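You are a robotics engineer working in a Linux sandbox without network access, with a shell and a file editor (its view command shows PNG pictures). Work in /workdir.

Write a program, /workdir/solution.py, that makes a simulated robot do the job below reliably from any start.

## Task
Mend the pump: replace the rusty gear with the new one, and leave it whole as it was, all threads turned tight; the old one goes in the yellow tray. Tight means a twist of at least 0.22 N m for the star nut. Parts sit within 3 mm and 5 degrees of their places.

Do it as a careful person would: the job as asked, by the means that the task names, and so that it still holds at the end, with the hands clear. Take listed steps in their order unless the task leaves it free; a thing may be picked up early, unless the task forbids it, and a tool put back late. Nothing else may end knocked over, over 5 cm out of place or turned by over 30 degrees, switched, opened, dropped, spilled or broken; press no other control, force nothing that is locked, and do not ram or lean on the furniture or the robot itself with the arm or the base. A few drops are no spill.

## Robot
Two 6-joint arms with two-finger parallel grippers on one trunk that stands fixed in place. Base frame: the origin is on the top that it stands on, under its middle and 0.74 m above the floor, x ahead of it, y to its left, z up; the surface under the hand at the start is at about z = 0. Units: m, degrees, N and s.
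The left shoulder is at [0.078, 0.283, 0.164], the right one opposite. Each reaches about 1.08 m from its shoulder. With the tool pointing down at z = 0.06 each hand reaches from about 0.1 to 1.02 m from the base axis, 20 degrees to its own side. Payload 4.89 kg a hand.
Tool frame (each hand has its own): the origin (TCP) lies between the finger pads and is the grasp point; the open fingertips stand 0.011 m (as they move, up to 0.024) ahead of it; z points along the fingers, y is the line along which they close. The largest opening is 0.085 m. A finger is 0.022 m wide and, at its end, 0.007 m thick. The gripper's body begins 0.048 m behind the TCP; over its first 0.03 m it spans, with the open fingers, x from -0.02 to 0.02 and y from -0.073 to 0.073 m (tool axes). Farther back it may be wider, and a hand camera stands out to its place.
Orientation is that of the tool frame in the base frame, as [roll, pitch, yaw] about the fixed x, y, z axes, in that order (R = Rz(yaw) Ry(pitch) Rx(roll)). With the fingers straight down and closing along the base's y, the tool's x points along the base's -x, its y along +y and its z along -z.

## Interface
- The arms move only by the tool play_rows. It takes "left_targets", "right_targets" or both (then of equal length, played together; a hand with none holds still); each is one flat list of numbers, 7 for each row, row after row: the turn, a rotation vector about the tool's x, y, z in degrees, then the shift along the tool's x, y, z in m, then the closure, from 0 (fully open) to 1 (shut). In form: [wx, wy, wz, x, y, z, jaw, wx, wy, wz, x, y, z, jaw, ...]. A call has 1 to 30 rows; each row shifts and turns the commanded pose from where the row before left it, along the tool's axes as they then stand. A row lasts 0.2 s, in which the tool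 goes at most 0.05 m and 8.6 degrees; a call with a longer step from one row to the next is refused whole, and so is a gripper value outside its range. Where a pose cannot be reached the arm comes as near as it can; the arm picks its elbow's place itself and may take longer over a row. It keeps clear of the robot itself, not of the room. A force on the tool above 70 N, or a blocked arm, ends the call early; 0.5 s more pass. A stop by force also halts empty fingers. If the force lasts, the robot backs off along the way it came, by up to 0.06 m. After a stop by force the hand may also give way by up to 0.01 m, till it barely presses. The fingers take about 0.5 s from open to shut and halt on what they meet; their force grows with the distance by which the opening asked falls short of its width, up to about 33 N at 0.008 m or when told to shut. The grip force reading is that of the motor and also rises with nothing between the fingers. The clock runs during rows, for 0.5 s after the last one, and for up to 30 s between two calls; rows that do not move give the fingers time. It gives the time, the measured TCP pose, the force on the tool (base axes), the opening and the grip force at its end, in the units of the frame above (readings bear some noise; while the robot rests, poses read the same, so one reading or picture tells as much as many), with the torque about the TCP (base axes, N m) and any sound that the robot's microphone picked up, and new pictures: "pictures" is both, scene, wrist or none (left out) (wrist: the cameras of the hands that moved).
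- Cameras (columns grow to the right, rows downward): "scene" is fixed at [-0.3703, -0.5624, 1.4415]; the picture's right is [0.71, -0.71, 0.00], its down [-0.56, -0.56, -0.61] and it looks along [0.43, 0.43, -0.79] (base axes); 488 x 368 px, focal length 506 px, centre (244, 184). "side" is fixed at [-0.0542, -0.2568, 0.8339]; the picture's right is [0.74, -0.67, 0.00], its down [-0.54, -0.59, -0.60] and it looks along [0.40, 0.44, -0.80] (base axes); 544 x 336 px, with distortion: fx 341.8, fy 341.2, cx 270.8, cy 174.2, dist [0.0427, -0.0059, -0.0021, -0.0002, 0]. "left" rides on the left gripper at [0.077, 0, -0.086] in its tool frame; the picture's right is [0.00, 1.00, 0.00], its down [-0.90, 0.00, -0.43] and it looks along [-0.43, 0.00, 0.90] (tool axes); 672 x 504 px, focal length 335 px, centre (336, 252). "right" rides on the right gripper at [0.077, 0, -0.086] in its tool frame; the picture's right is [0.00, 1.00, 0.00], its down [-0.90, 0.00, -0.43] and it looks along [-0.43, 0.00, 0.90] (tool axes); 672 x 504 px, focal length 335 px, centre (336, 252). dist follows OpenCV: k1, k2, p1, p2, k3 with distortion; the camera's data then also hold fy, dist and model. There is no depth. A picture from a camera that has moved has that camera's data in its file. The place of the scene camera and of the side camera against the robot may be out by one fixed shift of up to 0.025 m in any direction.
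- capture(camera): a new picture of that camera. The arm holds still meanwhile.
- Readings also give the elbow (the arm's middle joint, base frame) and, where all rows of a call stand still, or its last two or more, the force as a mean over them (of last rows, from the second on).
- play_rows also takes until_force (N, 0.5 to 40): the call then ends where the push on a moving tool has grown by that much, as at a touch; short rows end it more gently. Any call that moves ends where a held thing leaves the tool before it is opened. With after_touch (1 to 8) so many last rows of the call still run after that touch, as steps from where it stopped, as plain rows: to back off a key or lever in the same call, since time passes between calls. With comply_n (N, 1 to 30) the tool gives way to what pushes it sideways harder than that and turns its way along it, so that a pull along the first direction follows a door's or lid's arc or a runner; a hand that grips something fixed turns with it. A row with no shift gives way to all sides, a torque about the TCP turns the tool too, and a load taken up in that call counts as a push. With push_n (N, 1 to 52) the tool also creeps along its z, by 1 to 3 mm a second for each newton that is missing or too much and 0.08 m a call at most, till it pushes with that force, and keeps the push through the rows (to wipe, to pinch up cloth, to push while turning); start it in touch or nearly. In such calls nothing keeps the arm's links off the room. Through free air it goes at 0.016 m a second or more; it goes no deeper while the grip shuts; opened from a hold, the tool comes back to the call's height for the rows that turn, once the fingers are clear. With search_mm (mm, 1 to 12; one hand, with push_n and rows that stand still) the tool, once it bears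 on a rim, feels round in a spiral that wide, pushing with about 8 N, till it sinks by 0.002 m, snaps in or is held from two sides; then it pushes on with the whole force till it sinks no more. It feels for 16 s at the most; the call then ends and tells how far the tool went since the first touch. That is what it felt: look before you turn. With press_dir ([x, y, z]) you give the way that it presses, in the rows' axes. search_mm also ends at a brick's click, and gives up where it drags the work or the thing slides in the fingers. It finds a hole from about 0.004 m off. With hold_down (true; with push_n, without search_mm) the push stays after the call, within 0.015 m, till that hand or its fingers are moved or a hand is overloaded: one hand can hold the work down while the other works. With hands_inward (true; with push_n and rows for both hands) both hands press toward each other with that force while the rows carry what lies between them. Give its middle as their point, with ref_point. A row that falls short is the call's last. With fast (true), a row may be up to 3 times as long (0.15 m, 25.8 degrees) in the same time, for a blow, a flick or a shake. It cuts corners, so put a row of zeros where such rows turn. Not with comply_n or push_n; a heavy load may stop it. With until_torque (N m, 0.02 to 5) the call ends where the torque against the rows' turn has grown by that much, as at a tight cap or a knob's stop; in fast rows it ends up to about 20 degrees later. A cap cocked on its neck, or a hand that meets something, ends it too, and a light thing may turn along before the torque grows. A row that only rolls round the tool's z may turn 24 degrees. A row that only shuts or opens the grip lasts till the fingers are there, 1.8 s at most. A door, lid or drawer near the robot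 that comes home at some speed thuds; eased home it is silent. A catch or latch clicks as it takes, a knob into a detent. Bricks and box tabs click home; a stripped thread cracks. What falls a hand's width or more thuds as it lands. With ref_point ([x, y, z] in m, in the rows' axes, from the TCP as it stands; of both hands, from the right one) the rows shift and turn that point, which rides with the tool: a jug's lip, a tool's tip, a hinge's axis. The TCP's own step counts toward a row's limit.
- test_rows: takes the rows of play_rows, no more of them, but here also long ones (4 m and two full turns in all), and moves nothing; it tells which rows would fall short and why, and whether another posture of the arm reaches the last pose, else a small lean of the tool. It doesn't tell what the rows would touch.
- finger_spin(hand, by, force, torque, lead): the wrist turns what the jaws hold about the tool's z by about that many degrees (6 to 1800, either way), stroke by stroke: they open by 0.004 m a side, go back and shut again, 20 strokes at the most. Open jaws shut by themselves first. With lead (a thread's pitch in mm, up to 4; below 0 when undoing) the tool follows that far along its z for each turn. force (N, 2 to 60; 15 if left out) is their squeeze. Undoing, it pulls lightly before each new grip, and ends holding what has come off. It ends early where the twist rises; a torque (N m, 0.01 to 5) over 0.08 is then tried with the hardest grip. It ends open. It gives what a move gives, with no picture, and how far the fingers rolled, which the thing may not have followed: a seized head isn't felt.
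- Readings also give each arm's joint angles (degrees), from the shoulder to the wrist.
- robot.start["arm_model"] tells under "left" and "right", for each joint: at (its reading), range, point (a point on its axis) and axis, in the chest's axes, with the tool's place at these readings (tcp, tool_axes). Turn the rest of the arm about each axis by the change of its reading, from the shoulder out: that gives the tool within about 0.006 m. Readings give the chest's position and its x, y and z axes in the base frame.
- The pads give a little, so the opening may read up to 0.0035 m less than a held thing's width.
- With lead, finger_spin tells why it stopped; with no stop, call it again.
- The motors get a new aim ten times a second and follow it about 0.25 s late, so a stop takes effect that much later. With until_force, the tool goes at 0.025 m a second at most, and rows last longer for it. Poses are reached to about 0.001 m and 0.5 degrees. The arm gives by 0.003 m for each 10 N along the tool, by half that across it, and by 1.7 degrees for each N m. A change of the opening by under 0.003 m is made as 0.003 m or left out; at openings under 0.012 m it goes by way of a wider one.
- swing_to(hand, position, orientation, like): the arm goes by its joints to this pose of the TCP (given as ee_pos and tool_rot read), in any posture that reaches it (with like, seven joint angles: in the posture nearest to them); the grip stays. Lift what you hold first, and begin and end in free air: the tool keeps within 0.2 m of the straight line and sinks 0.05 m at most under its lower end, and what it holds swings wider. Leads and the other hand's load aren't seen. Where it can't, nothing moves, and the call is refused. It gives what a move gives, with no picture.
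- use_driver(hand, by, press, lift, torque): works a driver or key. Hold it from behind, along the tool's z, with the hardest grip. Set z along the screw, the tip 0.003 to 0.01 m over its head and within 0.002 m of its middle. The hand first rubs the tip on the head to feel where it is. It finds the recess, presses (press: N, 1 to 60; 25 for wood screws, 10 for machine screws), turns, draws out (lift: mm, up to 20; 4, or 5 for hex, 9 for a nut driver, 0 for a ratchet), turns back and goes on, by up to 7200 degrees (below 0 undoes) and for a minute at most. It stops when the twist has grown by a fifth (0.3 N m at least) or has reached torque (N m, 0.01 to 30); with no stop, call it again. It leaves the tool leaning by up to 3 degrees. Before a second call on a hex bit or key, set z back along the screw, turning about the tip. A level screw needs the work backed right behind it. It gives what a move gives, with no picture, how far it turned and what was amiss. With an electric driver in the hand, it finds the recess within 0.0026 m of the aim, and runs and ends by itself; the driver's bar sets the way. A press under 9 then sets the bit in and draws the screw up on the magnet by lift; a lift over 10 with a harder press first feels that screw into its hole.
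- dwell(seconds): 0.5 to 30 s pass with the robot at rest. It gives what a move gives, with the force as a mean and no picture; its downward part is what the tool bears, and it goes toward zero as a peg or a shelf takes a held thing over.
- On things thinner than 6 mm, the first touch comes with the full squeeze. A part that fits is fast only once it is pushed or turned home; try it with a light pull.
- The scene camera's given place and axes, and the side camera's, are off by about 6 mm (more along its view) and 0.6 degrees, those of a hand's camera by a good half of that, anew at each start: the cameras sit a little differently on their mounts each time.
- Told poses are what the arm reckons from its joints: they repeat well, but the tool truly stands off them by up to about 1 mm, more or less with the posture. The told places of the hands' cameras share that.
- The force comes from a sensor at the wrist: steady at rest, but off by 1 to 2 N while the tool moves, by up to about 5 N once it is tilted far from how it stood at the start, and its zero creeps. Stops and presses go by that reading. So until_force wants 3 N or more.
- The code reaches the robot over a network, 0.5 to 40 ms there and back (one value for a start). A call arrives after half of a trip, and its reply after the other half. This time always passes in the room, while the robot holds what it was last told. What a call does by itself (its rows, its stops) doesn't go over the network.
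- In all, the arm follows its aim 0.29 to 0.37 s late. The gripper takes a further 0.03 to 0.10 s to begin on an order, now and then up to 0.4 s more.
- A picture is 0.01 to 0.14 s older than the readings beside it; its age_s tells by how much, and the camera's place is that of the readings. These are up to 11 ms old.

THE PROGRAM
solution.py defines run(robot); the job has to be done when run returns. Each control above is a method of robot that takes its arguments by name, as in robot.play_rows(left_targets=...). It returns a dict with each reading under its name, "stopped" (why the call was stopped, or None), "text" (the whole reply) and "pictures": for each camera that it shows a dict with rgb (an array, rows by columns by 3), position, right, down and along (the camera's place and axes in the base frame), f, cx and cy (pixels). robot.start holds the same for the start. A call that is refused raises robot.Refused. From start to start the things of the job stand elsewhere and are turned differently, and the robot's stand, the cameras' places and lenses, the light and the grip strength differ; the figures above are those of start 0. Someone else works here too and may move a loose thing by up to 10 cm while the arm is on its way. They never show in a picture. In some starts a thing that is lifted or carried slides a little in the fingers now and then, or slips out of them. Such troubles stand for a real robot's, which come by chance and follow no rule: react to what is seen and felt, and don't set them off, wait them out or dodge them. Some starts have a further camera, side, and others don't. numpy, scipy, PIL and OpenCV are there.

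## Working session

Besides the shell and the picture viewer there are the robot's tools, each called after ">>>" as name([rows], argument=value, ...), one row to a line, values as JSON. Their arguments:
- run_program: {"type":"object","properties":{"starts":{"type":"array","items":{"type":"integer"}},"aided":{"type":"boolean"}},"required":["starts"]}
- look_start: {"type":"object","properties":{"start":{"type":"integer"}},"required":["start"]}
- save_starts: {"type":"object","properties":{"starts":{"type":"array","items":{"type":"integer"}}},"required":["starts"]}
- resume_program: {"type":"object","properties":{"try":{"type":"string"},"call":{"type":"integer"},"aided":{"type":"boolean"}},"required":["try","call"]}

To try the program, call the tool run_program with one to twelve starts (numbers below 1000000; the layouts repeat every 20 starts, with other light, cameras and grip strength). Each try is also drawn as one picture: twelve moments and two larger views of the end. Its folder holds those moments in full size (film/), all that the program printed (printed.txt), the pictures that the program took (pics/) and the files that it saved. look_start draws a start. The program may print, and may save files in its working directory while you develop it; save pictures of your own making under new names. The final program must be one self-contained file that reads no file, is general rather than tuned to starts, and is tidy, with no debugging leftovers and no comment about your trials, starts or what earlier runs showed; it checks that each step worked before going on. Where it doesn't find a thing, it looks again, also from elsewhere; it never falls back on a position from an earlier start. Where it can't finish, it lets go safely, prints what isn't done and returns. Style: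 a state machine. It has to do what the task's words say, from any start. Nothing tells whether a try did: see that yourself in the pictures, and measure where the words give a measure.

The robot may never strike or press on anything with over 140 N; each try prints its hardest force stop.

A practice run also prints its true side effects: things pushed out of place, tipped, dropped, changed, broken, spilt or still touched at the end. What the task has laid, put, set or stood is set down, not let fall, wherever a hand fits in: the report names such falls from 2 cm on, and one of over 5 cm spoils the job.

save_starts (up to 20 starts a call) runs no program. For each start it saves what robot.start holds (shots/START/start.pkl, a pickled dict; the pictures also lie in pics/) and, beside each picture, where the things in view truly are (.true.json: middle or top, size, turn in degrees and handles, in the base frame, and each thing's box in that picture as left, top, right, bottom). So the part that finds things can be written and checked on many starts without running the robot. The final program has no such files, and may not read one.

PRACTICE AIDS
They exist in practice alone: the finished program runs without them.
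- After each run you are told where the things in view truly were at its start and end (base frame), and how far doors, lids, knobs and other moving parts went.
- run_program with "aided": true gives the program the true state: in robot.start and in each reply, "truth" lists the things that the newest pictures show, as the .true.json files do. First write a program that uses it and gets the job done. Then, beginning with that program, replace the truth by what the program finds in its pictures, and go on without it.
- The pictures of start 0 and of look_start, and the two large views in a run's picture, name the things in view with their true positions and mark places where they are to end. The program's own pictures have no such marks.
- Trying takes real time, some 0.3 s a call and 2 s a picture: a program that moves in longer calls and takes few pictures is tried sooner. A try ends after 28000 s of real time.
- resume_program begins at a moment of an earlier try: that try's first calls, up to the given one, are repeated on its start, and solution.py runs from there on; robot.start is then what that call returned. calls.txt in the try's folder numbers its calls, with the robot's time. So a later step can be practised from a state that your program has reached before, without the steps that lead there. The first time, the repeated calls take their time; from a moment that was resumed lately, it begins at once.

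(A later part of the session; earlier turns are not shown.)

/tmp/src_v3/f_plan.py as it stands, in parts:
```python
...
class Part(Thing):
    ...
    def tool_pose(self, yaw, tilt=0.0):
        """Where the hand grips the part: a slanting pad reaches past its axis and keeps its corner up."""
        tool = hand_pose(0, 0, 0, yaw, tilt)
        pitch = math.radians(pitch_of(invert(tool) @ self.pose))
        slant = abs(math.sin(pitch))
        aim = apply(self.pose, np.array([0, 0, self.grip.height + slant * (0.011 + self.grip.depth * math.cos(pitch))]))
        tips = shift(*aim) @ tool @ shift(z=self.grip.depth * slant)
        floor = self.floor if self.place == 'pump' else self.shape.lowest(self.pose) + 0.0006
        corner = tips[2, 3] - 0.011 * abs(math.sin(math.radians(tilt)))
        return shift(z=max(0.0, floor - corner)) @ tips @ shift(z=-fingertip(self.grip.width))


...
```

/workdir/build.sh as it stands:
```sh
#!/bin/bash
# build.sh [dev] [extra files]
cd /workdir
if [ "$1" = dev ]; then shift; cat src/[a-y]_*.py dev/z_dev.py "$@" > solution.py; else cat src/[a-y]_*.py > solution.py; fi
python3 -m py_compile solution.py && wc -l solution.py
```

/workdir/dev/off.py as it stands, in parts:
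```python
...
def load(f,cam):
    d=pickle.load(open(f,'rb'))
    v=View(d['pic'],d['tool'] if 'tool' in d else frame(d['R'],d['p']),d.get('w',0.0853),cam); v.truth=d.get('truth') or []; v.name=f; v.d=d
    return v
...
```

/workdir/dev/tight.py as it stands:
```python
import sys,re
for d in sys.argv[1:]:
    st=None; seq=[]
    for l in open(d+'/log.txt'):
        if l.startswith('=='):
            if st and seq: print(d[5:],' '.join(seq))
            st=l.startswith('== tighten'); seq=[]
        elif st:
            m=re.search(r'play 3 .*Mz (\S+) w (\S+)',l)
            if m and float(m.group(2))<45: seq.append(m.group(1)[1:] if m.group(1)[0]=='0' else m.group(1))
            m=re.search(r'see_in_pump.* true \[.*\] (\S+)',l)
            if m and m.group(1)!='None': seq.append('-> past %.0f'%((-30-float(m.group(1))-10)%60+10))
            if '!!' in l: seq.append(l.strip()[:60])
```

>>> run_program(starts=[100,101,102,103,104,105,106,107,108,109,110,111])

```text
start 100: the program ran to its end; ended at 805 s after 431 calls; force stops 0; side effects: none; picture: runs/037_start100/film.png
truly, at the start (base frame, m): drive gear middle [0.245, 0.118, 0.063], turned -90.0 degrees; new gear middle [0.128, 0.132, 0.02], turned -24.0 degrees; bearing plate middle [0.245, 0.1, 0.055], turned -90.0 degrees; pump cover middle [0.245, 0.1, 0.069], turned -90.0 degrees; star nut middle [0.245, 0.151, 0.089], turned -90.0 degrees; star nut middle [0.245, 0.049, 0.089], turned -90.0 degrees; yellow tray top [0.272, -0.151, 0.004], turned 163.0 degrees; leaflet middle [0.499, 0.195, 0.133], turned -95.0 degrees; repair tool box lid middle [0.589, -0.33, 0.167], turned to -0.0 degrees (shut 0.0, open 105.0); repair tool box middle [0.59, -0.33, 0.062], turned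 -90.0 degrees
truly, at the end (base frame, m): drive gear middle [0.245, 0.118, 0.063], turned -90.0 degrees; new gear middle [0.245, 0.082, 0.05], turned -15.0 degrees; bearing plate middle [0.245, 0.1, 0.055], turned -90.0 degrees; pump cover middle [0.245, 0.1, 0.069], turned -90.0 degrees; star nut middle [0.245, 0.151, 0.089], turned 59.0 degrees; star nut middle [0.245, 0.049, 0.089], turned 59.0 degrees; rusty gear middle [0.271, -0.151, 0.024], turned -75.0 degrees; yellow tray top [0.272, -0.151, 0.004], turned 163.0 degrees; worn parts tray middle [0.272, -0.151, 0.013], turned 163.0 degrees; repair tool box lid middle [0.589, -0.33, 0.167], turned to -0.0 degrees (shut 0.0, open 105.0); repair tool box middle [0.59, -0.33, 0.062], turned -90.0 degrees
truly, parts that move: repair tool box lid turns from 0 (shut) to 105 (open) degrees: -0 at the start, -0 to -0 on the way, -0 at the end
The pump is mended and the rusty gear is in the tray.

start 101: the program ran to its end; ended at 819 s after 503 calls; force stops 0; side effects: none; picture: runs/037_start101/film.png
truly, at the start (base frame, m): drive gear middle [0.145, 0.168, 0.063], turned -90.0 degrees; new gear middle [0.175, -0.064, 0.02], turned 48.0 degrees; bearing plate middle [0.145, 0.15, 0.055], turned -90.0 degrees; pump cover middle [0.145, 0.15, 0.069], turned -90.0 degrees; star nut middle [0.145, 0.201, 0.089], turned -90.0 degrees; star nut middle [0.145, 0.099, 0.089], turned -90.0 degrees; yellow tray top [0.165, -0.21, 0.004], turned -90.0 degrees; leaflet middle [0.388, 0.226, 0.133], turned -91.0 degrees; repair tool box lid middle [0.489, -0.28, 0.167], turned to -0.0 degrees (shut 0.0, open 105.0); repair tool box middle [0.49, -0.28, 0.062], turned -90.0 degrees
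truly, at the end (base frame, m): drive gear middle [0.145, 0.168, 0.063], turned -92.0 degrees; new gear middle [0.145, 0.132, 0.05], turned 45.0 degrees; bearing plate middle [0.145, 0.15, 0.055], turned -90.0 degrees; pump cover middle [0.145, 0.15, 0.069], turned -90.0 degrees; star nut middle [0.145, 0.201, 0.089], turned 65.0 degrees; star nut middle [0.145, 0.099, 0.089], turned -122.0 degrees; rusty gear middle [0.164, -0.188, 0.024], turned -75.0 degrees; yellow tray top [0.165, -0.21, 0.004], turned -90.0 degrees; worn parts tray middle [0.165, -0.21, 0.013], turned -90.0 degrees; repair tool box lid middle [0.489, -0.28, 0.167], turned to -0.0 degrees (shut 0.0, open 105.0); repair tool box middle [0.49, -0.28, 0.062], turned -90.0 degrees
truly, parts that move: repair tool box lid turns from 0 (shut) to 105 (open) degrees: -0 at the start, -0 to -0 on the way, -0 at the end
The pump is mended and the rusty gear is in the tray.

start 102: the program ran to its end; ended at 825 s after 472 calls; force stops 0; side effects: none; picture: runs/037_start102/film.png
truly, at the start (base frame, m): drive gear middle [0.195, 0.168, 0.063], turned -90.0 degrees; new gear middle [0.05, 0.134, 0.02], turned 25.0 degrees; bearing plate middle [0.195, 0.15, 0.055], turned -90.0 degrees; pump cover middle [0.195, 0.15, 0.069], turned -90.0 degrees; star nut middle [0.195, 0.201, 0.089], turned -90.0 degrees; star nut middle [0.195, 0.099, 0.089], turned -90.0 degrees; yellow tray top [0.215, -0.21, 0.004], turned -90.0 degrees; leaflet middle [0.436, 0.271, 0.133], turned -98.0 degrees; repair tool box lid middle [0.539, -0.28, 0.167], turned to -0.0 degrees (shut 0.0, open 105.0)
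truly, at the end (base frame, m): drive gear middle [0.195, 0.168, 0.063], turned -90.0 degrees; new gear middle [0.195, 0.132, 0.05], turned -15.0 degrees; bearing plate middle [0.195, 0.15, 0.055], turned -90.0 degrees; pump cover middle [0.195, 0.15, 0.069], turned -90.0 degrees; star nut middle [0.195, 0.201, 0.089], turned 64.0 degrees; star nut middle [0.195, 0.099, 0.089], turned -124.0 degrees; rusty gear middle [0.215, -0.21, 0.024], turned -75.0 degrees; yellow tray top [0.215, -0.21, 0.004], turned -90.0 degrees; worn parts tray middle [0.215, -0.21, 0.013], turned -90.0 degrees; repair tool box lid middle [0.539, -0.28, 0.167], turned to -0.0 degrees (shut 0.0, open 105.0); repair tool box middle [0.54, -0.28, 0.062], turned -90.0 degrees
truly, parts that move: repair tool box lid turns from 0 (shut) to 105 (open) degrees: -0 at the start, -0 to -0 on the way, -0 at the end
The pump is mended and the rusty gear is in the tray.

start 103: the program ran to its end; ended at 914 s after 510 calls; force stops 2, the hardest at 70 N; side effects: none; picture: runs/037_start103/film.png
truly, at the start (base frame, m): drive gear middle [0.195, 0.168, 0.063], turned -90.0 degrees; new gear middle [0.059, 0.118, 0.02], turned -6.0 degrees; bearing plate middle [0.195, 0.15, 0.055], turned -90.0 degrees; pump cover middle [0.195, 0.15, 0.069], turned -90.0 degrees; star nut middle [0.195, 0.201, 0.089], turned -90.0 degrees; star nut middle [0.195, 0.099, 0.089], turned -90.0 degrees; yellow tray top [0.215, -0.21, 0.004], turned -90.0 degrees; repair tool box lid middle [0.539, -0.28, 0.167], turned to -0.0 degrees (shut 0.0, open 105.0); repair tool box middle [0.54, -0.28, 0.062], turned -90.0 degrees; worn parts tray middle [0.215, -0.21, 0.013], turned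 -90.0 degrees
truly, at the end (base frame, m): drive gear middle [0.195, 0.168, 0.063], turned -91.0 degrees; new gear middle [0.195, 0.132, 0.05], turned -45.0 degrees; bearing plate middle [0.195, 0.149, 0.055], turned -90.0 degrees; pump cover middle [0.195, 0.15, 0.069], turned -90.0 degrees; star nut middle [0.195, 0.201, 0.089], turned -120.0 degrees; star nut middle [0.195, 0.099, 0.089], turned -121.0 degrees; rusty gear middle [0.214, -0.21, 0.024], turned -75.0 degrees; yellow tray top [0.215, -0.21, 0.004], turned -90.0 degrees; worn parts tray middle [0.215, -0.21, 0.013], turned -90.0 degrees; repair tool box lid middle [0.539, -0.28, 0.167], turned to -0.0 degrees (shut 0.0, open 105.0); repair tool box middle [0.54, -0.28, 0.062], turned -90.0 degrees; leaflet middle [0.379, 0.161, 0.133], turned -82.0 degrees
truly, parts that move: repair tool box lid turns from 0 (shut) to 105 (open) degrees: -0 at the start, -0 to -0 on the way, -0 at the end
grasp: stopped in row 1 (right hand): the force on the tool passed its limit at 70 N (the readings are from after the stop); the commanded pose is now the measured one
grasp: stopped in row 1 (right hand): the force on the tool passed its limit at 70 N (the readings are from after the stop); the commanded pose is now the measured one
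The pump is mended and the rusty gear is in the tray.

start 104: the program ran to its end; ended at 804 s after 434 calls; force stops 0; side effects: none; picture: runs/037_start104/film.png
truly, at the start (base frame, m): drive gear middle [0.245, 0.118, 0.063], turned -90.0 degrees; new gear middle [0.368, 0.074, 0.02], turned -41.0 degrees; bearing plate middle [0.245, 0.1, 0.055], turned -90.0 degrees; pump cover middle [0.245, 0.1, 0.069], turned -90.0 degrees; star nut middle [0.245, 0.151, 0.089], turned -90.0 degrees; star nut middle [0.245, 0.049, 0.089], turned -90.0 degrees; yellow tray top [0.301, -0.129, 0.004], turned -81.0 degrees; leaflet middle [0.525, 0.19, 0.133], turned -92.0 degrees; repair tool box lid middle [0.589, -0.33, 0.167], turned to -0.0 degrees (shut 0.0, open 105.0); worn parts tray middle [0.301, -0.129, 0.013], turned -81.0 degrees; repair tool box middle [0.59, -0.33, 0.062], turned -90.0 degrees
truly, at the end (base frame, m): drive gear middle [0.245, 0.118, 0.063], turned -91.0 degrees; new gear middle [0.245, 0.082, 0.05], turned 14.0 degrees; bearing plate middle [0.245, 0.1, 0.055], turned -90.0 degrees; pump cover middle [0.245, 0.101, 0.069], turned -90.0 degrees; star nut middle [0.245, 0.151, 0.089], turned 59.0 degrees; star nut middle [0.245, 0.049, 0.089], turned 62.0 degrees; rusty gear middle [0.299, -0.129, 0.024], turned -75.0 degrees; yellow tray top [0.301, -0.129, 0.004], turned -81.0 degrees; worn parts tray middle [0.301, -0.129, 0.013], turned -81.0 degrees; repair tool box lid middle [0.589, -0.33, 0.167], turned to -0.0 degrees (shut 0.0, open 105.0); repair tool box middle [0.59, -0.33, 0.062], turned -90.0 degrees; leaflet middle [0.525, 0.19, 0.133], turned -92.0 degrees
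truly, parts that move: repair tool box lid turns from 0 (shut) to 105 (open) degrees: -0 at the start, -0 to -0 on the way, -0 at the end
The pump is mended and the rusty gear is in the tray.

start 105: the program ran to its end; ended at 793 s after 434 calls; force stops 0; side effects: none; picture: runs/037_start105/film.png
truly, at the start (base frame, m): drive gear middle [0.245, 0.118, 0.063], turned -90.0 degrees; new gear middle [0.324, 0.175, 0.02], turned -46.0 degrees; bearing plate middle [0.245, 0.1, 0.055], turned -90.0 degrees; pump cover middle [0.245, 0.1, 0.069], turned -90.0 degrees; star nut middle [0.245, 0.151, 0.089], turned -90.0 degrees; star nut middle [0.245, 0.049, 0.089], turned -90.0 degrees; yellow tray top [0.24, -0.089, 0.004], turned -53.0 degrees; leaflet middle [0.535, 0.106, 0.133], turned -97.0 degrees; repair tool box lid middle [0.589, -0.33, 0.167], turned to -0.0 degrees (shut 0.0, open 105.0); repair tool box middle [0.59, -0.33, 0.062], turned -90.0 degrees
truly, at the end (base frame, m): drive gear middle [0.245, 0.118, 0.063], turned -91.0 degrees; new gear middle [0.245, 0.082, 0.05], turned -15.0 degrees; bearing plate middle [0.245, 0.101, 0.055], turned -90.0 degrees; pump cover middle [0.245, 0.101, 0.069], turned -90.0 degrees; star nut middle [0.245, 0.151, 0.089], turned 62.0 degrees; star nut middle [0.245, 0.049, 0.089], turned 59.0 degrees; rusty gear middle [0.239, -0.09, 0.024], turned -75.0 degrees; yellow tray top [0.24, -0.089, 0.004], turned -53.0 degrees; worn parts tray middle [0.24, -0.089, 0.013], turned -53.0 degrees; leaflet middle [0.535, 0.106, 0.133], turned -97.0 degrees; repair tool box lid middle [0.589, -0.33, 0.167], turned to -0.0 degrees (shut 0.0, open 105.0)
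truly, parts that move: repair tool box lid turns from 0 (shut) to 105 (open) degrees: -0 at the start, -0 to -0 on the way, -0 at the end
The pump is mended and the rusty gear is in the tray.

start 106: the program ran to its end; ended at 876 s after 466 calls; force stops 0; side effects: none; picture: runs/037_start106/film.png
truly, at the start (base frame, m): drive gear middle [0.295, 0.118, 0.063], turned -90.0 degrees; new gear middle [0.421, 0.122, 0.02], turned -130.0 degrees; bearing plate middle [0.295, 0.1, 0.055], turned -90.0 degrees; pump cover middle [0.295, 0.1, 0.069], turned -90.0 degrees; star nut middle [0.295, 0.151, 0.089], turned -90.0 degrees; star nut middle [0.295, 0.049, 0.089], turned -90.0 degrees; yellow tray top [0.325, -0.129, 0.004], turned -32.0 degrees; repair tool box lid middle [0.639, -0.33, 0.167], turned to -0.0 degrees (shut 0.0, open 105.0); leaflet middle [0.585, 0.107, 0.133], turned -93.0 degrees; repair tool box middle [0.64, -0.33, 0.062], turned -90.0 degrees; worn parts tray middle [0.325, -0.129, 0.013], turned -32.0 degrees
truly, at the end (base frame, m): drive gear middle [0.295, 0.118, 0.063], turned -93.0 degrees; new gear middle [0.295, 0.082, 0.05], turned -135.0 degrees; bearing plate middle [0.295, 0.1, 0.055], turned -90.0 degrees; pump cover middle [0.295, 0.1, 0.069], turned -90.0 degrees; star nut middle [0.295, 0.151, 0.089], turned 64.0 degrees; star nut middle [0.295, 0.049, 0.089], turned 1.0 degrees; rusty gear middle [0.324, -0.129, 0.024], turned -74.0 degrees; yellow tray top [0.325, -0.129, 0.004], turned -32.0 degrees; worn parts tray middle [0.325, -0.129, 0.013], turned -32.0 degrees; repair tool box lid middle [0.639, -0.33, 0.167], turned to -0.0 degrees (shut 0.0, open 105.0); leaflet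 middle [0.585, 0.107, 0.133], turned -93.0 degrees; repair tool box middle [0.64, -0.33, 0.062], turned -90.0 degrees
truly, parts that move: repair tool box lid turns from 0 (shut) to 105 (open) degrees: -0 at the start, -0 to -0 on the way, -0 at the end
park: the cover slipped out of the fingers
offer_nut: the front star nut slipped out of the fingers
The pump is mended and the rusty gear is in the tray.

start 107: the program ran to its end; ended at 793 s after 455 calls; force stops 0; side effects: none; picture: runs/037_start107/film.png
truly, at the start (base frame, m): drive gear middle [0.145, 0.118, 0.063], turned -90.0 degrees; new gear middle [0.237, 0.123, 0.02], turned -62.0 degrees; bearing plate middle [0.145, 0.1, 0.055], turned -90.0 degrees; pump cover middle [0.145, 0.1, 0.069], turned -90.0 degrees; star nut middle [0.145, 0.151, 0.089], turned -90.0 degrees; star nut middle [0.145, 0.049, 0.089], turned -90.0 degrees; yellow tray top [0.165, -0.26, 0.004], turned -90.0 degrees; repair tool box lid middle [0.489, -0.33, 0.167], turned to -0.0 degrees (shut 0.0, open 105.0); leaflet middle [0.436, 0.135, 0.133], turned -86.0 degrees; repair tool box middle [0.49, -0.33, 0.062], turned -90.0 degrees
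truly, at the end (base frame, m): drive gear middle [0.145, 0.118, 0.063], turned -90.0 degrees; new gear middle [0.145, 0.082, 0.05], turned -15.0 degrees; bearing plate middle [0.145, 0.101, 0.055], turned -90.0 degrees; pump cover middle [0.146, 0.1, 0.069], turned -90.0 degrees; star nut middle [0.145, 0.151, 0.089], turned 5.0 degrees; star nut middle [0.145, 0.049, 0.089], turned -124.0 degrees; rusty gear middle [0.189, -0.216, 0.024], turned -75.0 degrees; yellow tray top [0.165, -0.26, 0.004], turned -90.0 degrees; worn parts tray middle [0.165, -0.26, 0.013], turned -90.0 degrees; repair tool box lid middle [0.489, -0.33, 0.167], turned to -0.0 degrees (shut 0.0, open 105.0); repair tool box middle [0.49, -0.33, 0.062], turned -90.0 degrees
truly, parts that move: repair tool box lid turns from 0 (shut) to 105 (open) degrees: -0 at the start, -0 to -0 on the way, -0 at the end
grasp: the cover is no longer where it was
The pump is mended and the rusty gear is in the tray.

start 108: the program ran to its end; ended at 942 s after 575 calls; force stops 0; side effects: none; picture: runs/037_start108/film.png
truly, at the start (base frame, m): drive gear middle [0.295, 0.168, 0.063], turned -90.0 degrees; new gear middle [0.163, 0.058, 0.02], turned -17.0 degrees; bearing plate middle [0.295, 0.15, 0.055], turned -90.0 degrees; pump cover middle [0.295, 0.15, 0.069], turned -90.0 degrees; star nut middle [0.295, 0.201, 0.089], turned -90.0 degrees; star nut middle [0.295, 0.099, 0.089], turned -90.0 degrees; yellow tray top [0.315, -0.21, 0.004], turned -90.0 degrees; leaflet middle [0.506, 0.219, 0.133], turned -110.0 degrees; repair tool box lid middle [0.639, -0.28, 0.167], turned to -0.0 degrees (shut 0.0, open 105.0); repair tool box middle [0.64, -0.28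, 0.062], turned -90.0 degrees; worn parts tray middle [0.315, -0.21, 0.013], turned -90.0 degrees
truly, at the end (base frame, m): drive gear middle [0.295, 0.168, 0.063], turned -91.0 degrees; new gear middle [0.295, 0.132, 0.05], turned -16.0 degrees; bearing plate middle [0.295, 0.15, 0.055], turned -90.0 degrees; pump cover middle [0.296, 0.15, 0.069], turned -90.0 degrees; star nut middle [0.295, 0.201, 0.089], turned 59.0 degrees; star nut middle [0.295, 0.099, 0.089], turned -124.0 degrees; rusty gear middle [0.314, -0.208, 0.024], turned -165.0 degrees; yellow tray top [0.315, -0.21, 0.004], turned -90.0 degrees; worn parts tray middle [0.315, -0.21, 0.013], turned -90.0 degrees; repair tool box lid middle [0.639, -0.28, 0.167], turned to -0.0 degrees (shut 0.0, open 105.0); repair tool box middle [0.64, -0.28, 0.062], turned -90.0 degrees
truly, parts that move: repair tool box lid turns from 0 (shut) to 105 (open) degrees: -0 at the start, -0 to -0 on the way, -0 at the end
discard: the rusty gear slipped out of the fingers
reach: the fingers cannot get at the rusty gear
The pump is mended and the rusty gear is in the tray.

start 109: the program ran to its end; ended at 824 s after 469 calls; force stops 0; side effects: none; picture: runs/037_start109/film.png
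truly, at the start (base frame, m): drive gear middle [0.195, 0.168, 0.063], turned -90.0 degrees; new gear middle [0.261, 0.291, 0.02], turned -74.0 degrees; bearing plate middle [0.195, 0.15, 0.055], turned -90.0 degrees; pump cover middle [0.195, 0.15, 0.069], turned -90.0 degrees; star nut middle [0.195, 0.201, 0.089], turned -90.0 degrees; star nut middle [0.195, 0.099, 0.089], turned -90.0 degrees; yellow tray top [0.215, -0.21, 0.004], turned -90.0 degrees; leaflet middle [0.444, 0.171, 0.133], turned -86.0 degrees; repair tool box lid middle [0.539, -0.28, 0.167], turned to -0.0 degrees (shut 0.0, open 105.0); worn parts tray middle [0.215, -0.21, 0.013], turned -90.0 degrees
truly, at the end (base frame, m): drive gear middle [0.195, 0.168, 0.063], turned -90.0 degrees; new gear middle [0.195, 0.132, 0.05], turned -45.0 degrees; bearing plate middle [0.195, 0.15, 0.055], turned -90.0 degrees; pump cover middle [0.196, 0.15, 0.069], turned -90.0 degrees; star nut middle [0.195, 0.201, 0.089], turned 62.0 degrees; star nut middle [0.195, 0.099, 0.089], turned 62.0 degrees; rusty gear middle [0.215, -0.211, 0.024], turned -75.0 degrees; yellow tray top [0.215, -0.21, 0.004], turned -90.0 degrees; worn parts tray middle [0.215, -0.21, 0.013], turned -90.0 degrees; repair tool box lid middle [0.539, -0.28, 0.167], turned to -0.0 degrees (shut 0.0, open 105.0); repair tool box middle [0.54, -0.28, 0.062], turned -90.0 degrees
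truly, parts that move: repair tool box lid turns from 0 (shut) to 105 (open) degrees: -0 at the start, -0 to -0 on the way, -0 at the end
grasp: the new gear is no longer where it was
The pump is mended and the rusty gear is in the tray.

start 110: the program ran to its end; ended at 775 s after 451 calls; force stops 0; side effects: none; picture: runs/037_start110/film.png
truly, at the start (base frame, m): drive gear middle [0.195, 0.068, 0.063], turned -90.0 degrees; new gear middle [0.25, -0.141, 0.02], turned -119.0 degrees; bearing plate middle [0.195, 0.05, 0.055], turned -90.0 degrees; pump cover middle [0.195, 0.05, 0.069], turned -90.0 degrees; star nut middle [0.195, 0.101, 0.089], turned -90.0 degrees; star nut middle [0.195, -0.001, 0.089], turned -90.0 degrees; yellow tray top [0.215, -0.31, 0.004], turned -90.0 degrees; repair tool box lid middle [0.539, -0.38, 0.167], turned to -0.0 degrees (shut 0.0, open 105.0); leaflet middle [0.457, 0.101, 0.133], turned -89.0 degrees; repair tool box middle [0.54, -0.38, 0.062], turned -90.0 degrees
truly, at the end (base frame, m): drive gear middle [0.195, 0.068, 0.063], turned -91.0 degrees; new gear middle [0.195, 0.032, 0.05], turned -105.0 degrees; bearing plate middle [0.194, 0.05, 0.055], turned -90.0 degrees; pump cover middle [0.195, 0.05, 0.069], turned -90.0 degrees; star nut middle [0.195, 0.101, 0.089], turned -122.0 degrees; star nut middle [0.195, -0.001, 0.089], turned 61.0 degrees; rusty gear middle [0.217, -0.309, 0.024], turned -84.0 degrees; yellow tray top [0.215, -0.31, 0.004], turned -90.0 degrees; worn parts tray middle [0.215, -0.31, 0.013], turned -90.0 degrees; repair tool box lid middle [0.539, -0.38, 0.167], turned to -0.0 degrees (shut 0.0, open 105.0); repair tool box middle [0.54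, -0.38, 0.062], turned -90.0 degrees
truly, parts that move: repair tool box lid turns from 0 (shut) to 105 (open) degrees: -0 at the start, -0 to -0 on the way, -0 at the end
The pump is mended and the rusty gear is in the tray.

start 111: the program ran to its end; ended at 799 s after 423 calls; force stops 0; side effects: none; picture: runs/037_start111/film.png
truly, at the start (base frame, m): drive gear middle [0.195, 0.168, 0.063], turned -90.0 degrees; new gear middle [0.269, 0.005, 0.02], turned -179.0 degrees; bearing plate middle [0.195, 0.15, 0.055], turned -90.0 degrees; pump cover middle [0.195, 0.15, 0.069], turned -90.0 degrees; star nut middle [0.195, 0.201, 0.089], turned -90.0 degrees; star nut middle [0.195, 0.099, 0.089], turned -90.0 degrees; leaflet middle [0.455, 0.206, 0.133], turned -100.0 degrees; repair tool box lid middle [0.539, -0.28, 0.167], turned to -0.0 degrees (shut 0.0, open 105.0); worn parts tray middle [0.215, -0.21, 0.013], turned -90.0 degrees; repair tool box middle [0.54, -0.28, 0.062], turned -90.0 degrees
truly, at the end (base frame, m): drive gear middle [0.195, 0.168, 0.063], turned -91.0 degrees; new gear middle [0.195, 0.132, 0.05], turned -165.0 degrees; bearing plate middle [0.195, 0.15, 0.055], turned -90.0 degrees; pump cover middle [0.195, 0.15, 0.069], turned -90.0 degrees; star nut middle [0.195, 0.201, 0.089], turned -118.0 degrees; star nut middle [0.195, 0.099, 0.089], turned -121.0 degrees; rusty gear middle [0.214, -0.211, 0.024], turned -75.0 degrees; yellow tray top [0.215, -0.21, 0.004], turned -90.0 degrees; worn parts tray middle [0.215, -0.21, 0.013], turned -90.0 degrees; repair tool box lid middle [0.539, -0.28, 0.167], turned to -0.0 degrees (shut 0.0, open 105.0); repair tool box middle [0.54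, -0.28, 0.062], turned -90.0 degrees
truly, parts that move: repair tool box lid turns from 0 (shut) to 105 (open) degrees: -0 at the start, -0 to -0 on the way, -0 at the end
The pump is mended and the rusty gear is in the tray.
```

```bash
cd /workdir; python3 dev/tight.py runs/037_* | cut -c1-200; grep -n -B14 -A6 "passed its limit at 70" runs/037_start103/log.txt | cut -c1-220
```

```text
037_start100 .09 .10 .14 .16 .21 .25 .17 .28 .44 .38 .53
037_start100 .09 .09 .16 .21 .26 .30 .32 .39 .38 .52 .70
037_start101 .08 .17 .18 .15 .26 .13 .35 .35 .52 .48
037_start101 .09 .11 .15 .23 .27 .32 .40 .40
037_start102 .11 .12 .16 .19 .33 .13 .40 .33 .34 .56 .55
037_start102 .08 .12 .14 .18 .24 .11 .41 .45 .50
037_start103 .10 .03 .04 .11 .11 .22 .39 .36 .46 .53
037_start103 .03 .02 .01 .03 .00
037_start103 .08 .12 .15 .16 .28 .28 .32 .39 .47 .52
037_start104 .10 .12 .15 .19 .27 .34 .32 .49 .54
037_start104 .10 .15 .18 .19 .35 .28 .41 .44 .54 .67
037_start105 .11 .14 .17 .22 .32 .37 .41 .43 .40 .50
037_start105 .11 .15 .17 .24 .27 .38 .31 .50 .57
037_start106 .10 .13 .15 .03 .11 .17 .28 .51 .46
037_start106 .08 .14 .14 .20 .28 .34 .41 .41
037_start107 .02 .00 .00 .03 .01
037_start107 .08 .10 .13 .18 .30 .21 .36 .35 .38 .56 .61
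037_start107 .05 .06 .11 .20 .16 .24 .20 .44 .45
037_start108 .08 .12 .21 .26 .20 .10 .24 .18 .25 .54 .58
037_start108 .10 .13 .20 .25 .29 .32 .39 .43 .45 .56
037_start109 .11 .13 .18 .16 .12 .22 .39 .45 .48
037_start109 .08 .11 .14 .20 .31 .32 .34 .42 .53
037_start110 .10 .12 .15 .25 .34 .40 .45 .33 .48
037_start110 .09 .12 .17 .21 .25 .31 .43 .44 .58 .57
037_start111 .10 .14 .16 .13 .14 .30 .36 .35 .47 .53
037_start111 .07 .10 .16 .19 .24 .12 .34 .40 .49 .43
280-== find ('fit', 'bearing plate')  clock 405 real 626 cpu 44 call 243
281-    play 17  [  74.5 -135.5  170.3   89.8    0.2] e [-0.  -0.1  0.1] F [ 0.5  0.6 -0.2] Mz 0.01 w 35.3  
282-  look 33 [  74.5 -135.5  170.3   89.8    0.2] w 35.3
283-    shows_at bearing plate True [  74.5 -135.6   -1.   -89.9    0. ] 0.95 
284-    sight bearing plate True [  74.5 -135.6   -1.   -89.9    0. ] 0.95 
285-== reach ('fit', 'bearing plate')  clock 410 real 632 cpu 44 call 246
286-    play 4  [  73.8 -135.8   69.    89.9    0.2] e [-0.4 -0.2  0.3] F [0.9 0.6 0. ] Mz 0.00 w 81.4  
287-== grasp ('fit', 'bearing plate')  clock 412 real 634 cpu 45 call 248
288-  look 34 [  73.8 -135.8   69.    89.9    0.2] w 81.4
289-    shows_at bearing plate True [  74.3 -135.5   -1.   -90.     0. ] 0.93 
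290-    play 2  [  74.5 -135.4   63.5   89.9    0.2] e [0.2 0.1 0. ] F [0.7 0.2 0.2] Mz 0.00 w 81.4  
291-    play 12 {'until_force': 5} [  74.9 -135.3   18.4   89.9    0.2] e [ 0.5  0.2 -0.1] F [0.9 0.1 0.1] Mz 0.02 w 81.4  
292-  look 35 [  74.9 -135.3   18.4   89.9    0.2] w 81.4
293-    shows_at bearing plate True [  74.5 -135.3   -1.   -89.9    0.1] 0.80 
294:    play 1  [  74.7 -135.4   20.1   90.     0.2] e [0. 0. 0.] F [ 1.3  2.8 -3.3] Mz -0.02 w 58.0 row 1 (right hand): the force on the tool passed its limit at 70 
295:!!  Setback stopped in row 1 (right hand): the force on the tool passed its limit at 70 N (the readings are from after the stop); the commanded pose is now the measured one [  74.7 -135.4   20.1   36.9  179.8]
296-== recover ('fit', 'bearing plate')  clock 418 real 643 cpu 45 call 253
297-    play 1  [  75.1 -135.3   19.2   89.9    0.1] e [ 0.4  0.1 -0.9] F [ 0.8  0.3 -0.6] Mz 0.00 w 75.6  
298-    play 4  [  74.5 -136.5  127.8   89.9    0.1] e [-0.  -0.4 -0.4] F [ 0.9  0.5 -0.8] Mz -0.03 w 75.6  
299-    play 1  [  74.5 -136.5  127.8   89.9    0.1] e [-0.  -0.4 -0.4] F [ 0.6  0.8 -0.7] Mz -0.03 w 85.0  
300-== find ('fit', 'bearing plate')  clock 422 real 647 cpu 45 call 256
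301-    play 2  [  74.2 -135.2  169.6   89.9    0.4] e [-0.1  0.1 -0.3] F [ 1.  -0.4 -0.8] Mz -0.01 w 85.0  
--
313-  look 37 [  75.  -135.4  169.4   89.9    0. ] w 84.2
314-    play 15  [  74.8 -135.4  199.8  179.9    0.2] e [-0.1  0.1 -0.1] F [ 1.3  0.6 -0.6] Mz -0.02 w 84.2  
315-  look 38 [  74.8 -135.4  199.8  179.9    0.2] w 84.2
316-    tumbled 12s 0.98 [ 111. -100.   -2.   90.    0.] | 0.98 [ 111. -100.   -2.   90.    0.] | 0.98 [ 111. -100.   -2.   90.    0.] | 0.36 [ 111. -103.    5.   91.   22.]
317-    sight_tumbled bearing plate True False [110.5 -99.9  -1.4 -90.2   0. ] mid [110.5 -99.9   3.6] 
318-== reach ('fit', 'bearing plate')  clock 440 real 692 cpu 58 call 271
319-    play 17  [110.6 -99.8  68.8  90.2   0.2] e [0.1 0.1 0.5] F [ 1.1  0.2 -0.3] Mz -0.01 w 81.4  
320-== grasp ('fit', 'bearing plate')  clock 457 real 704 cpu 59 call 273
321-  look 39 [110.6 -99.8  68.8  90.2   0.2] w 81.4
322-    shows_at bearing plate True [110.6 -99.9  -1.4 -90.1   0. ] 0.95 
323-    play 2  [110.6 -99.5  63.6  90.2   0.2] e [0.  0.4 0.4] F [ 0.4 -0.1  0.1] Mz 0.00 w 81.4  
324-    play 12 {'until_force': 5} [110.6 -99.5  17.8  89.7   0.3] e [ 0.1  0.3 -0.3] F [ 0.9 -0.1 -0.1] Mz -0.03 w 81.4  
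325-  look 40 [110.6 -99.5  17.8  89.7   0.3] w 81.4
326-    shows_at bearing plate True [110.6 -99.7  -1.3 -90.2   0.1] 0.93 
327:    play 1  [110.4 -99.6  19.4  89.7   0. ] e [0. 0. 0.] F [-0.8 -1.4 -0.4] Mz -0.02 w 58.0 row 1 (right hand): the force on the tool passed its limit at 70 
328:!!  Setback stopped in row 1 (right hand): the force on the tool passed its limit at 70 N (the readings are from after the stop); the commanded pose is now the measured one [110.4 -99.6  19.4   0.  180. ]
329-== recover ('fit', 'bearing plate')  clock 462 real 713 cpu 59 call 278
330-    play 1  [110.4 -99.6  19.4  89.7   0.1] e [0. 0. 0.] F [ 0.8  0.1 -0.8] Mz -0.01 w 75.6  
331-    play 4  [ 110.5 -100.   128.5   89.7    0.1] e [ 0.  -0.1  0. ] F [ 1.   0.2 -0.4] Mz -0.04 w 75.6  
332-    play 1  [ 110.5 -100.   128.5   89.7    0.1] e [ 0.  -0.1  0. ] F [ 1.4  0.2 -0.8] Mz -0.03 w 85.0  
333-== find ('fit', 'bearing plate')  clock 466 real 717 cpu 59 call 281
334-    play 2  [ 110.7 -100.   169.8   90.2    0.1] e [ 0.1 -0.1 -0.1] F [ 1.3  0.2 -0.9] Mz -0.02 w 85.0  
```

```bash
cd /workdir && python3 - <<'E'
import pickle,glob,numpy as np
z=[]
for r in sorted(glob.glob('runs/03[047]_*')):
    d=pickle.load(open(sorted(glob.glob(r+'/st*_find.pk'))[0],'rb')); z.append(d['things']['pump'][1][2,3]*1e3)
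print(np.round(sorted(z),1))
E
grep -l "passed its limit at 70" runs/03*/log.txt; grep -h -B7 -m1 "passed its limit at 70" runs/030*/log.txt | cut -c1-200; grep -h -A1 "shows_at bearing plate" runs/03[47]_*/log.txt | grep "play 1 " | cut -c1-120
```

```text
[-1.1 -1.  -0.7 -0.6 -0.5 -0.4 -0.3 -0.3 -0.2 -0.1 -0.1 -0.  -0.   0.
  0.   0.1  0.1  0.1  0.1  0.2  0.2  0.2  0.2  0.2  0.4  0.5  0.8  0.8]
runs/030_start40/log.txt
runs/033_start34/log.txt
runs/037_start103/log.txt
    play 10  [245.7  49.3 112.1  29.9   0.2] e [ 0.5  0.1 -0.1] F [-0.1  0.2 -0.1] Mz 0.01 w 59.7  
    play 2  [245.7  49.4 112.4  30.1   0.2] e [0.6 0.3 0.2] F [-0.6  0.4  0.5] Mz 0.02 w 35.5  
    play 8  [ 244.4   49.1  112.8 -149.8    0.3] e [-0.7 -0.  -0.1] F [-2.6 -2.   1.8] Mz -0.04 w 35.5  
    play 10  [245.1  49.2 112.8  30.    0.1] e [ 0.   0.  -0.1] F [ 1.  -0.1  0.4] Mz 0.01 w 59.7  
    play 2  [245.1  49.2 113.   30.    0.1] e [0.  0.1 0.1] F [ 1.  -0.1  0.5] Mz 0.01 w 35.5  
    play 8  [ 244.5   49.   113.7 -150.     0.1] e [-0.6 -0.1  0.2] F [ 0.   0.2 -0.6] Mz -0.03 w 35.5  
    play 10  [245.7  49.4 113.4  29.7   0.1] e [ 0.5  0.2 -0.1] F [-0.1 -0.3  0.6] Mz 0.01 w 59.7  
    play 2  [245.2  49.1 114.4  30.2   0.2] e [0. 0. 0.] F [0.  0.  0.7] Mz 0.01 w 40.2 row 2 (right hand): the force on the tool passed its limit at 70 
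    play 1  [289.6 264.4  19.8 134.5   0.1] e [-0.1  0.   0.7] F [-0.2  0.9  0.2] Mz 0.05 w 58.0  
    play 1  [324.3 -74.6  20.4  90.1   0.1] e [-0.2  0.3  1.1] F [-2.  -1.2  7.4] Mz 0.18 w 57.9  
    play 1  [ 30.9 209.9  19.3  45.1   0.1] e [0.2 0.3 0.1] F [-0.7  0.3  2.1] Mz -0.01 w 58.1  
    play 1  [235.2 236.1  20.  135.4   0.1] e [-0.2  0.2  0.6] F [-0.1 -0.9  2.8] Mz -0.08 w 58.1  
    play 1  [274.9 295.3  19.3  45.5   0.1] e [-0.5  0.2 -0.1] F [-1.3  0.4  1.4] Mz 0.00 w 57.9  
    play 1  [ 191.1  314.8   20.3 -179.8    0.1] e [0.2 0.2 0. ] F [ 0.6 -0.4 -0.9] Mz 0.03 w 58.0  
    play 1  [240.2 314.2  19.1   0.1   0.2] e [-0.2 -0.   0.3] F [-0.7 -0.1  3.5] Mz 0.03 w 58.0  
    play 1  [  74.7 -135.4   20.1   90.     0.2] e [0. 0. 0.] F [ 1.3  2.8 -3.3] Mz -0.02 w 58.0 row 1 (right hand): the
    play 1  [110.4 -99.6  19.4  89.7   0. ] e [0. 0. 0.] F [-0.8 -1.4 -0.4] Mz -0.02 w 58.0 row 1 (right hand): the forc
    play 1  [  89.  -108.4   19.3   89.7    0. ] e [-0.8 -0.5  1. ] F [ 0.6 -1.9  4.3] Mz 0.02 w 58.0  
    play 1  [154.  -65.7  20.7  89.9   0. ] e [-0.7  0.   0.9] F [ 0.5  0.6 -0.5] Mz -0.02 w 58.0  
    play 1  [244.  280.1  19.5  44.8   0.1] e [-0.4 -0.3 -0.1] F [-0.8 -2.7  1.6] Mz 0.00 w 58.1  
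    play 1  [ 158.9 -124.7   20.9   89.6    0.3] e [-0.1 -0.   0.8] F [-2.5 -4.6  9.1] Mz 0.20 w 58.0  
    play 1  [235.3 234.8  19.8 135.    0.3] e [-0.2 -0.2  0.1] F [0.  0.9 0.1] Mz 0.00 w 58.0  
    play 1  [175.2 -89.9  20.1  90.4   0.2] e [-0.  -0.   0.3] F [-2.4 -1.6  3. ] Mz -0.01 w 58.0  
    play 1  [  75.3 -135.6   20.    89.9    0.4] e [-0.1 -0.   0.4] F [-0.9 -1.5  0.8] Mz 0.00 w 58.0  
    play 1  [ 90.2 156.4  19.6  90.    0.1] e [-0.2  0.1 -0.3] F [0.  0.9 0.6] Mz 0.00 w 58.1  
    play 1  [255.5 299.1  19.5 135.1   0.2] e [ 0.5  0.1 -0.1] F [-0.1  0.3  0.4] Mz 0.04 w 58.1  
```

```bash
cd /workdir && sed -n '/== discard/,/== read_teeth/p' runs/037_start108/log.txt | grep -E "^(==|!!|    sight|    shows|    in hand)" | cut -c1-170
```

```text
== discard ('discard', 'rusty gear')  clock 362 real 544 cpu 34 call 217
!!  Slipped  [307.6 -88.4 163.6  37.  179.8]
== recover ('discard', 'rusty gear')  clock 365 real 548 cpu 34 call 219
== find ('discard', 'rusty gear')  clock 368 real 552 cpu 34 call 222
    sight_tumbled rusty gear True True [286.2  40.8  27.4 -79.7 120.4] mid [272.8  30.   17.3] 
== reach ('discard', 'rusty gear')  clock 373 real 573 cpu 43 call 228
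!!  Setback the fingers cannot get at the rusty gear [ 307.3  -88.2  199.8 -179.9  179.9]
== recover ('discard', 'rusty gear')  clock 373 real 573 cpu 44 call 228
== find ('discard', 'rusty gear')  clock 385 real 581 cpu 44 call 230
    sight_tumbled rusty gear True True [285.9  40.6  27.1 -81.7 119.4] mid [272.3  29.7  17.3] 
    shows_at rear star nut False [235.   14.3   0.2  90.1   0. ] 0.20 
    sight rear star nut True [221.9  23.1   0.1  97.    0. ] 0.89 
== dislodge ('discard', 'rusty gear')  clock 392 real 602 cpu 53 call 236
== find ('discard', 'rusty gear')  clock 416 real 626 cpu 55 call 242
    sight_tumbled rusty gear True True [291.1  29.   27.1 -96.7 119.5] mid [275.   22.3  17.2] 
== reach ('discard', 'rusty gear')  clock 421 real 644 cpu 63 call 248
== grasp ('discard', 'rusty gear')  clock 436 real 656 cpu 63 call 250
    shows_at rusty gear True [290.8  28.7  27.6 -98.  120.7] 0.68 
    shows_at rusty gear True [290.9  28.6  27.6 -97.7 120.8] 0.54 
    shows_at rusty gear True [290.6  30.5  27.7 -97.1 120.9] 0.54 
== lift ('discard', 'rusty gear')  clock 441 real 668 cpu 64 call 256
== recover ('discard', 'rusty gear')  clock 441 real 668 cpu 64 call 256
    shows_at new gear False [167.4  58.9   0.2  -1.8   0. ] 0.17 
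    sight new gear True [162.5  58.1   0.2  -2.3   0. ] 0.88 
    in hand 0.71 [  12.5    1.4   -5.6 -118.8   89.7] -> [  12.5    1.4   -5.6 -118.9   89.7]
== find ('discard', 'rusty gear')  clock 467 real 735 cpu 71 call 325
    sight_tumbled rusty gear True False [121.8 180.7  -0.   61.2   0. ] mid [121.8 180.7  20. ] 
== reach ('discard', 'rusty gear')  clock 475 real 752 cpu 77 call 331
== grasp ('discard', 'rusty gear')  clock 486 real 763 cpu 79 call 333
    shows_at rusty gear True [121.7 180.8  -0.   61.1   0. ] 0.68 
    shows_at rusty gear True [121.7 180.5  -0.   60.9   0. ] 0.70 
    shows_at rusty gear True [121.4 180.5  -0.   61.1   0. ] 0.63 
== lift ('discard', 'rusty gear')  clock 493 real 774 cpu 79 call 339
== discard ('discard', 'rusty gear')  clock 493 real 774 cpu 79 call 339
    shows_at tray True [ 315.  -210.     0.3   90.     0. ] 0.91 
    sight tray True [ 315.  -210.     0.3   90.     0. ] 0.91 
    in hand 0.58 [ -0.7  -0.1 -47.4 -30.1   0.1] -> [ -0.6  -0.1 -47.4 -30.2   0.1]
    shows_at tray True [ 315.  -210.     0.3   90.1    0. ] 0.93 
    sight tray True [ 315.  -210.     0.3   90.1    0. ] 0.93 
    shows_at rusty gear True [ 314.9 -209.5    4.3   59.7    0. ] 0.70 
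    sight rusty gear True [ 314.9 -209.5    4.3   59.7    0. ] 0.70 
== read_teeth ('fit', 'new gear')  clock 506 real 794 cpu 80 call 347
```

```bash
cd /workdir && sed -i 's/self.shape.lowest(self.pose) + 0.0006/self.shape.lowest(self.pose) + 0.002/' src/f_plan.py && grep -n "lowest(self.pose) +" src/f_plan.py && ./build.sh dev
```

```text
55:        floor = self.floor if self.place == 'pump' else self.shape.lowest(self.pose) + 0.002
1801 solution.py
```

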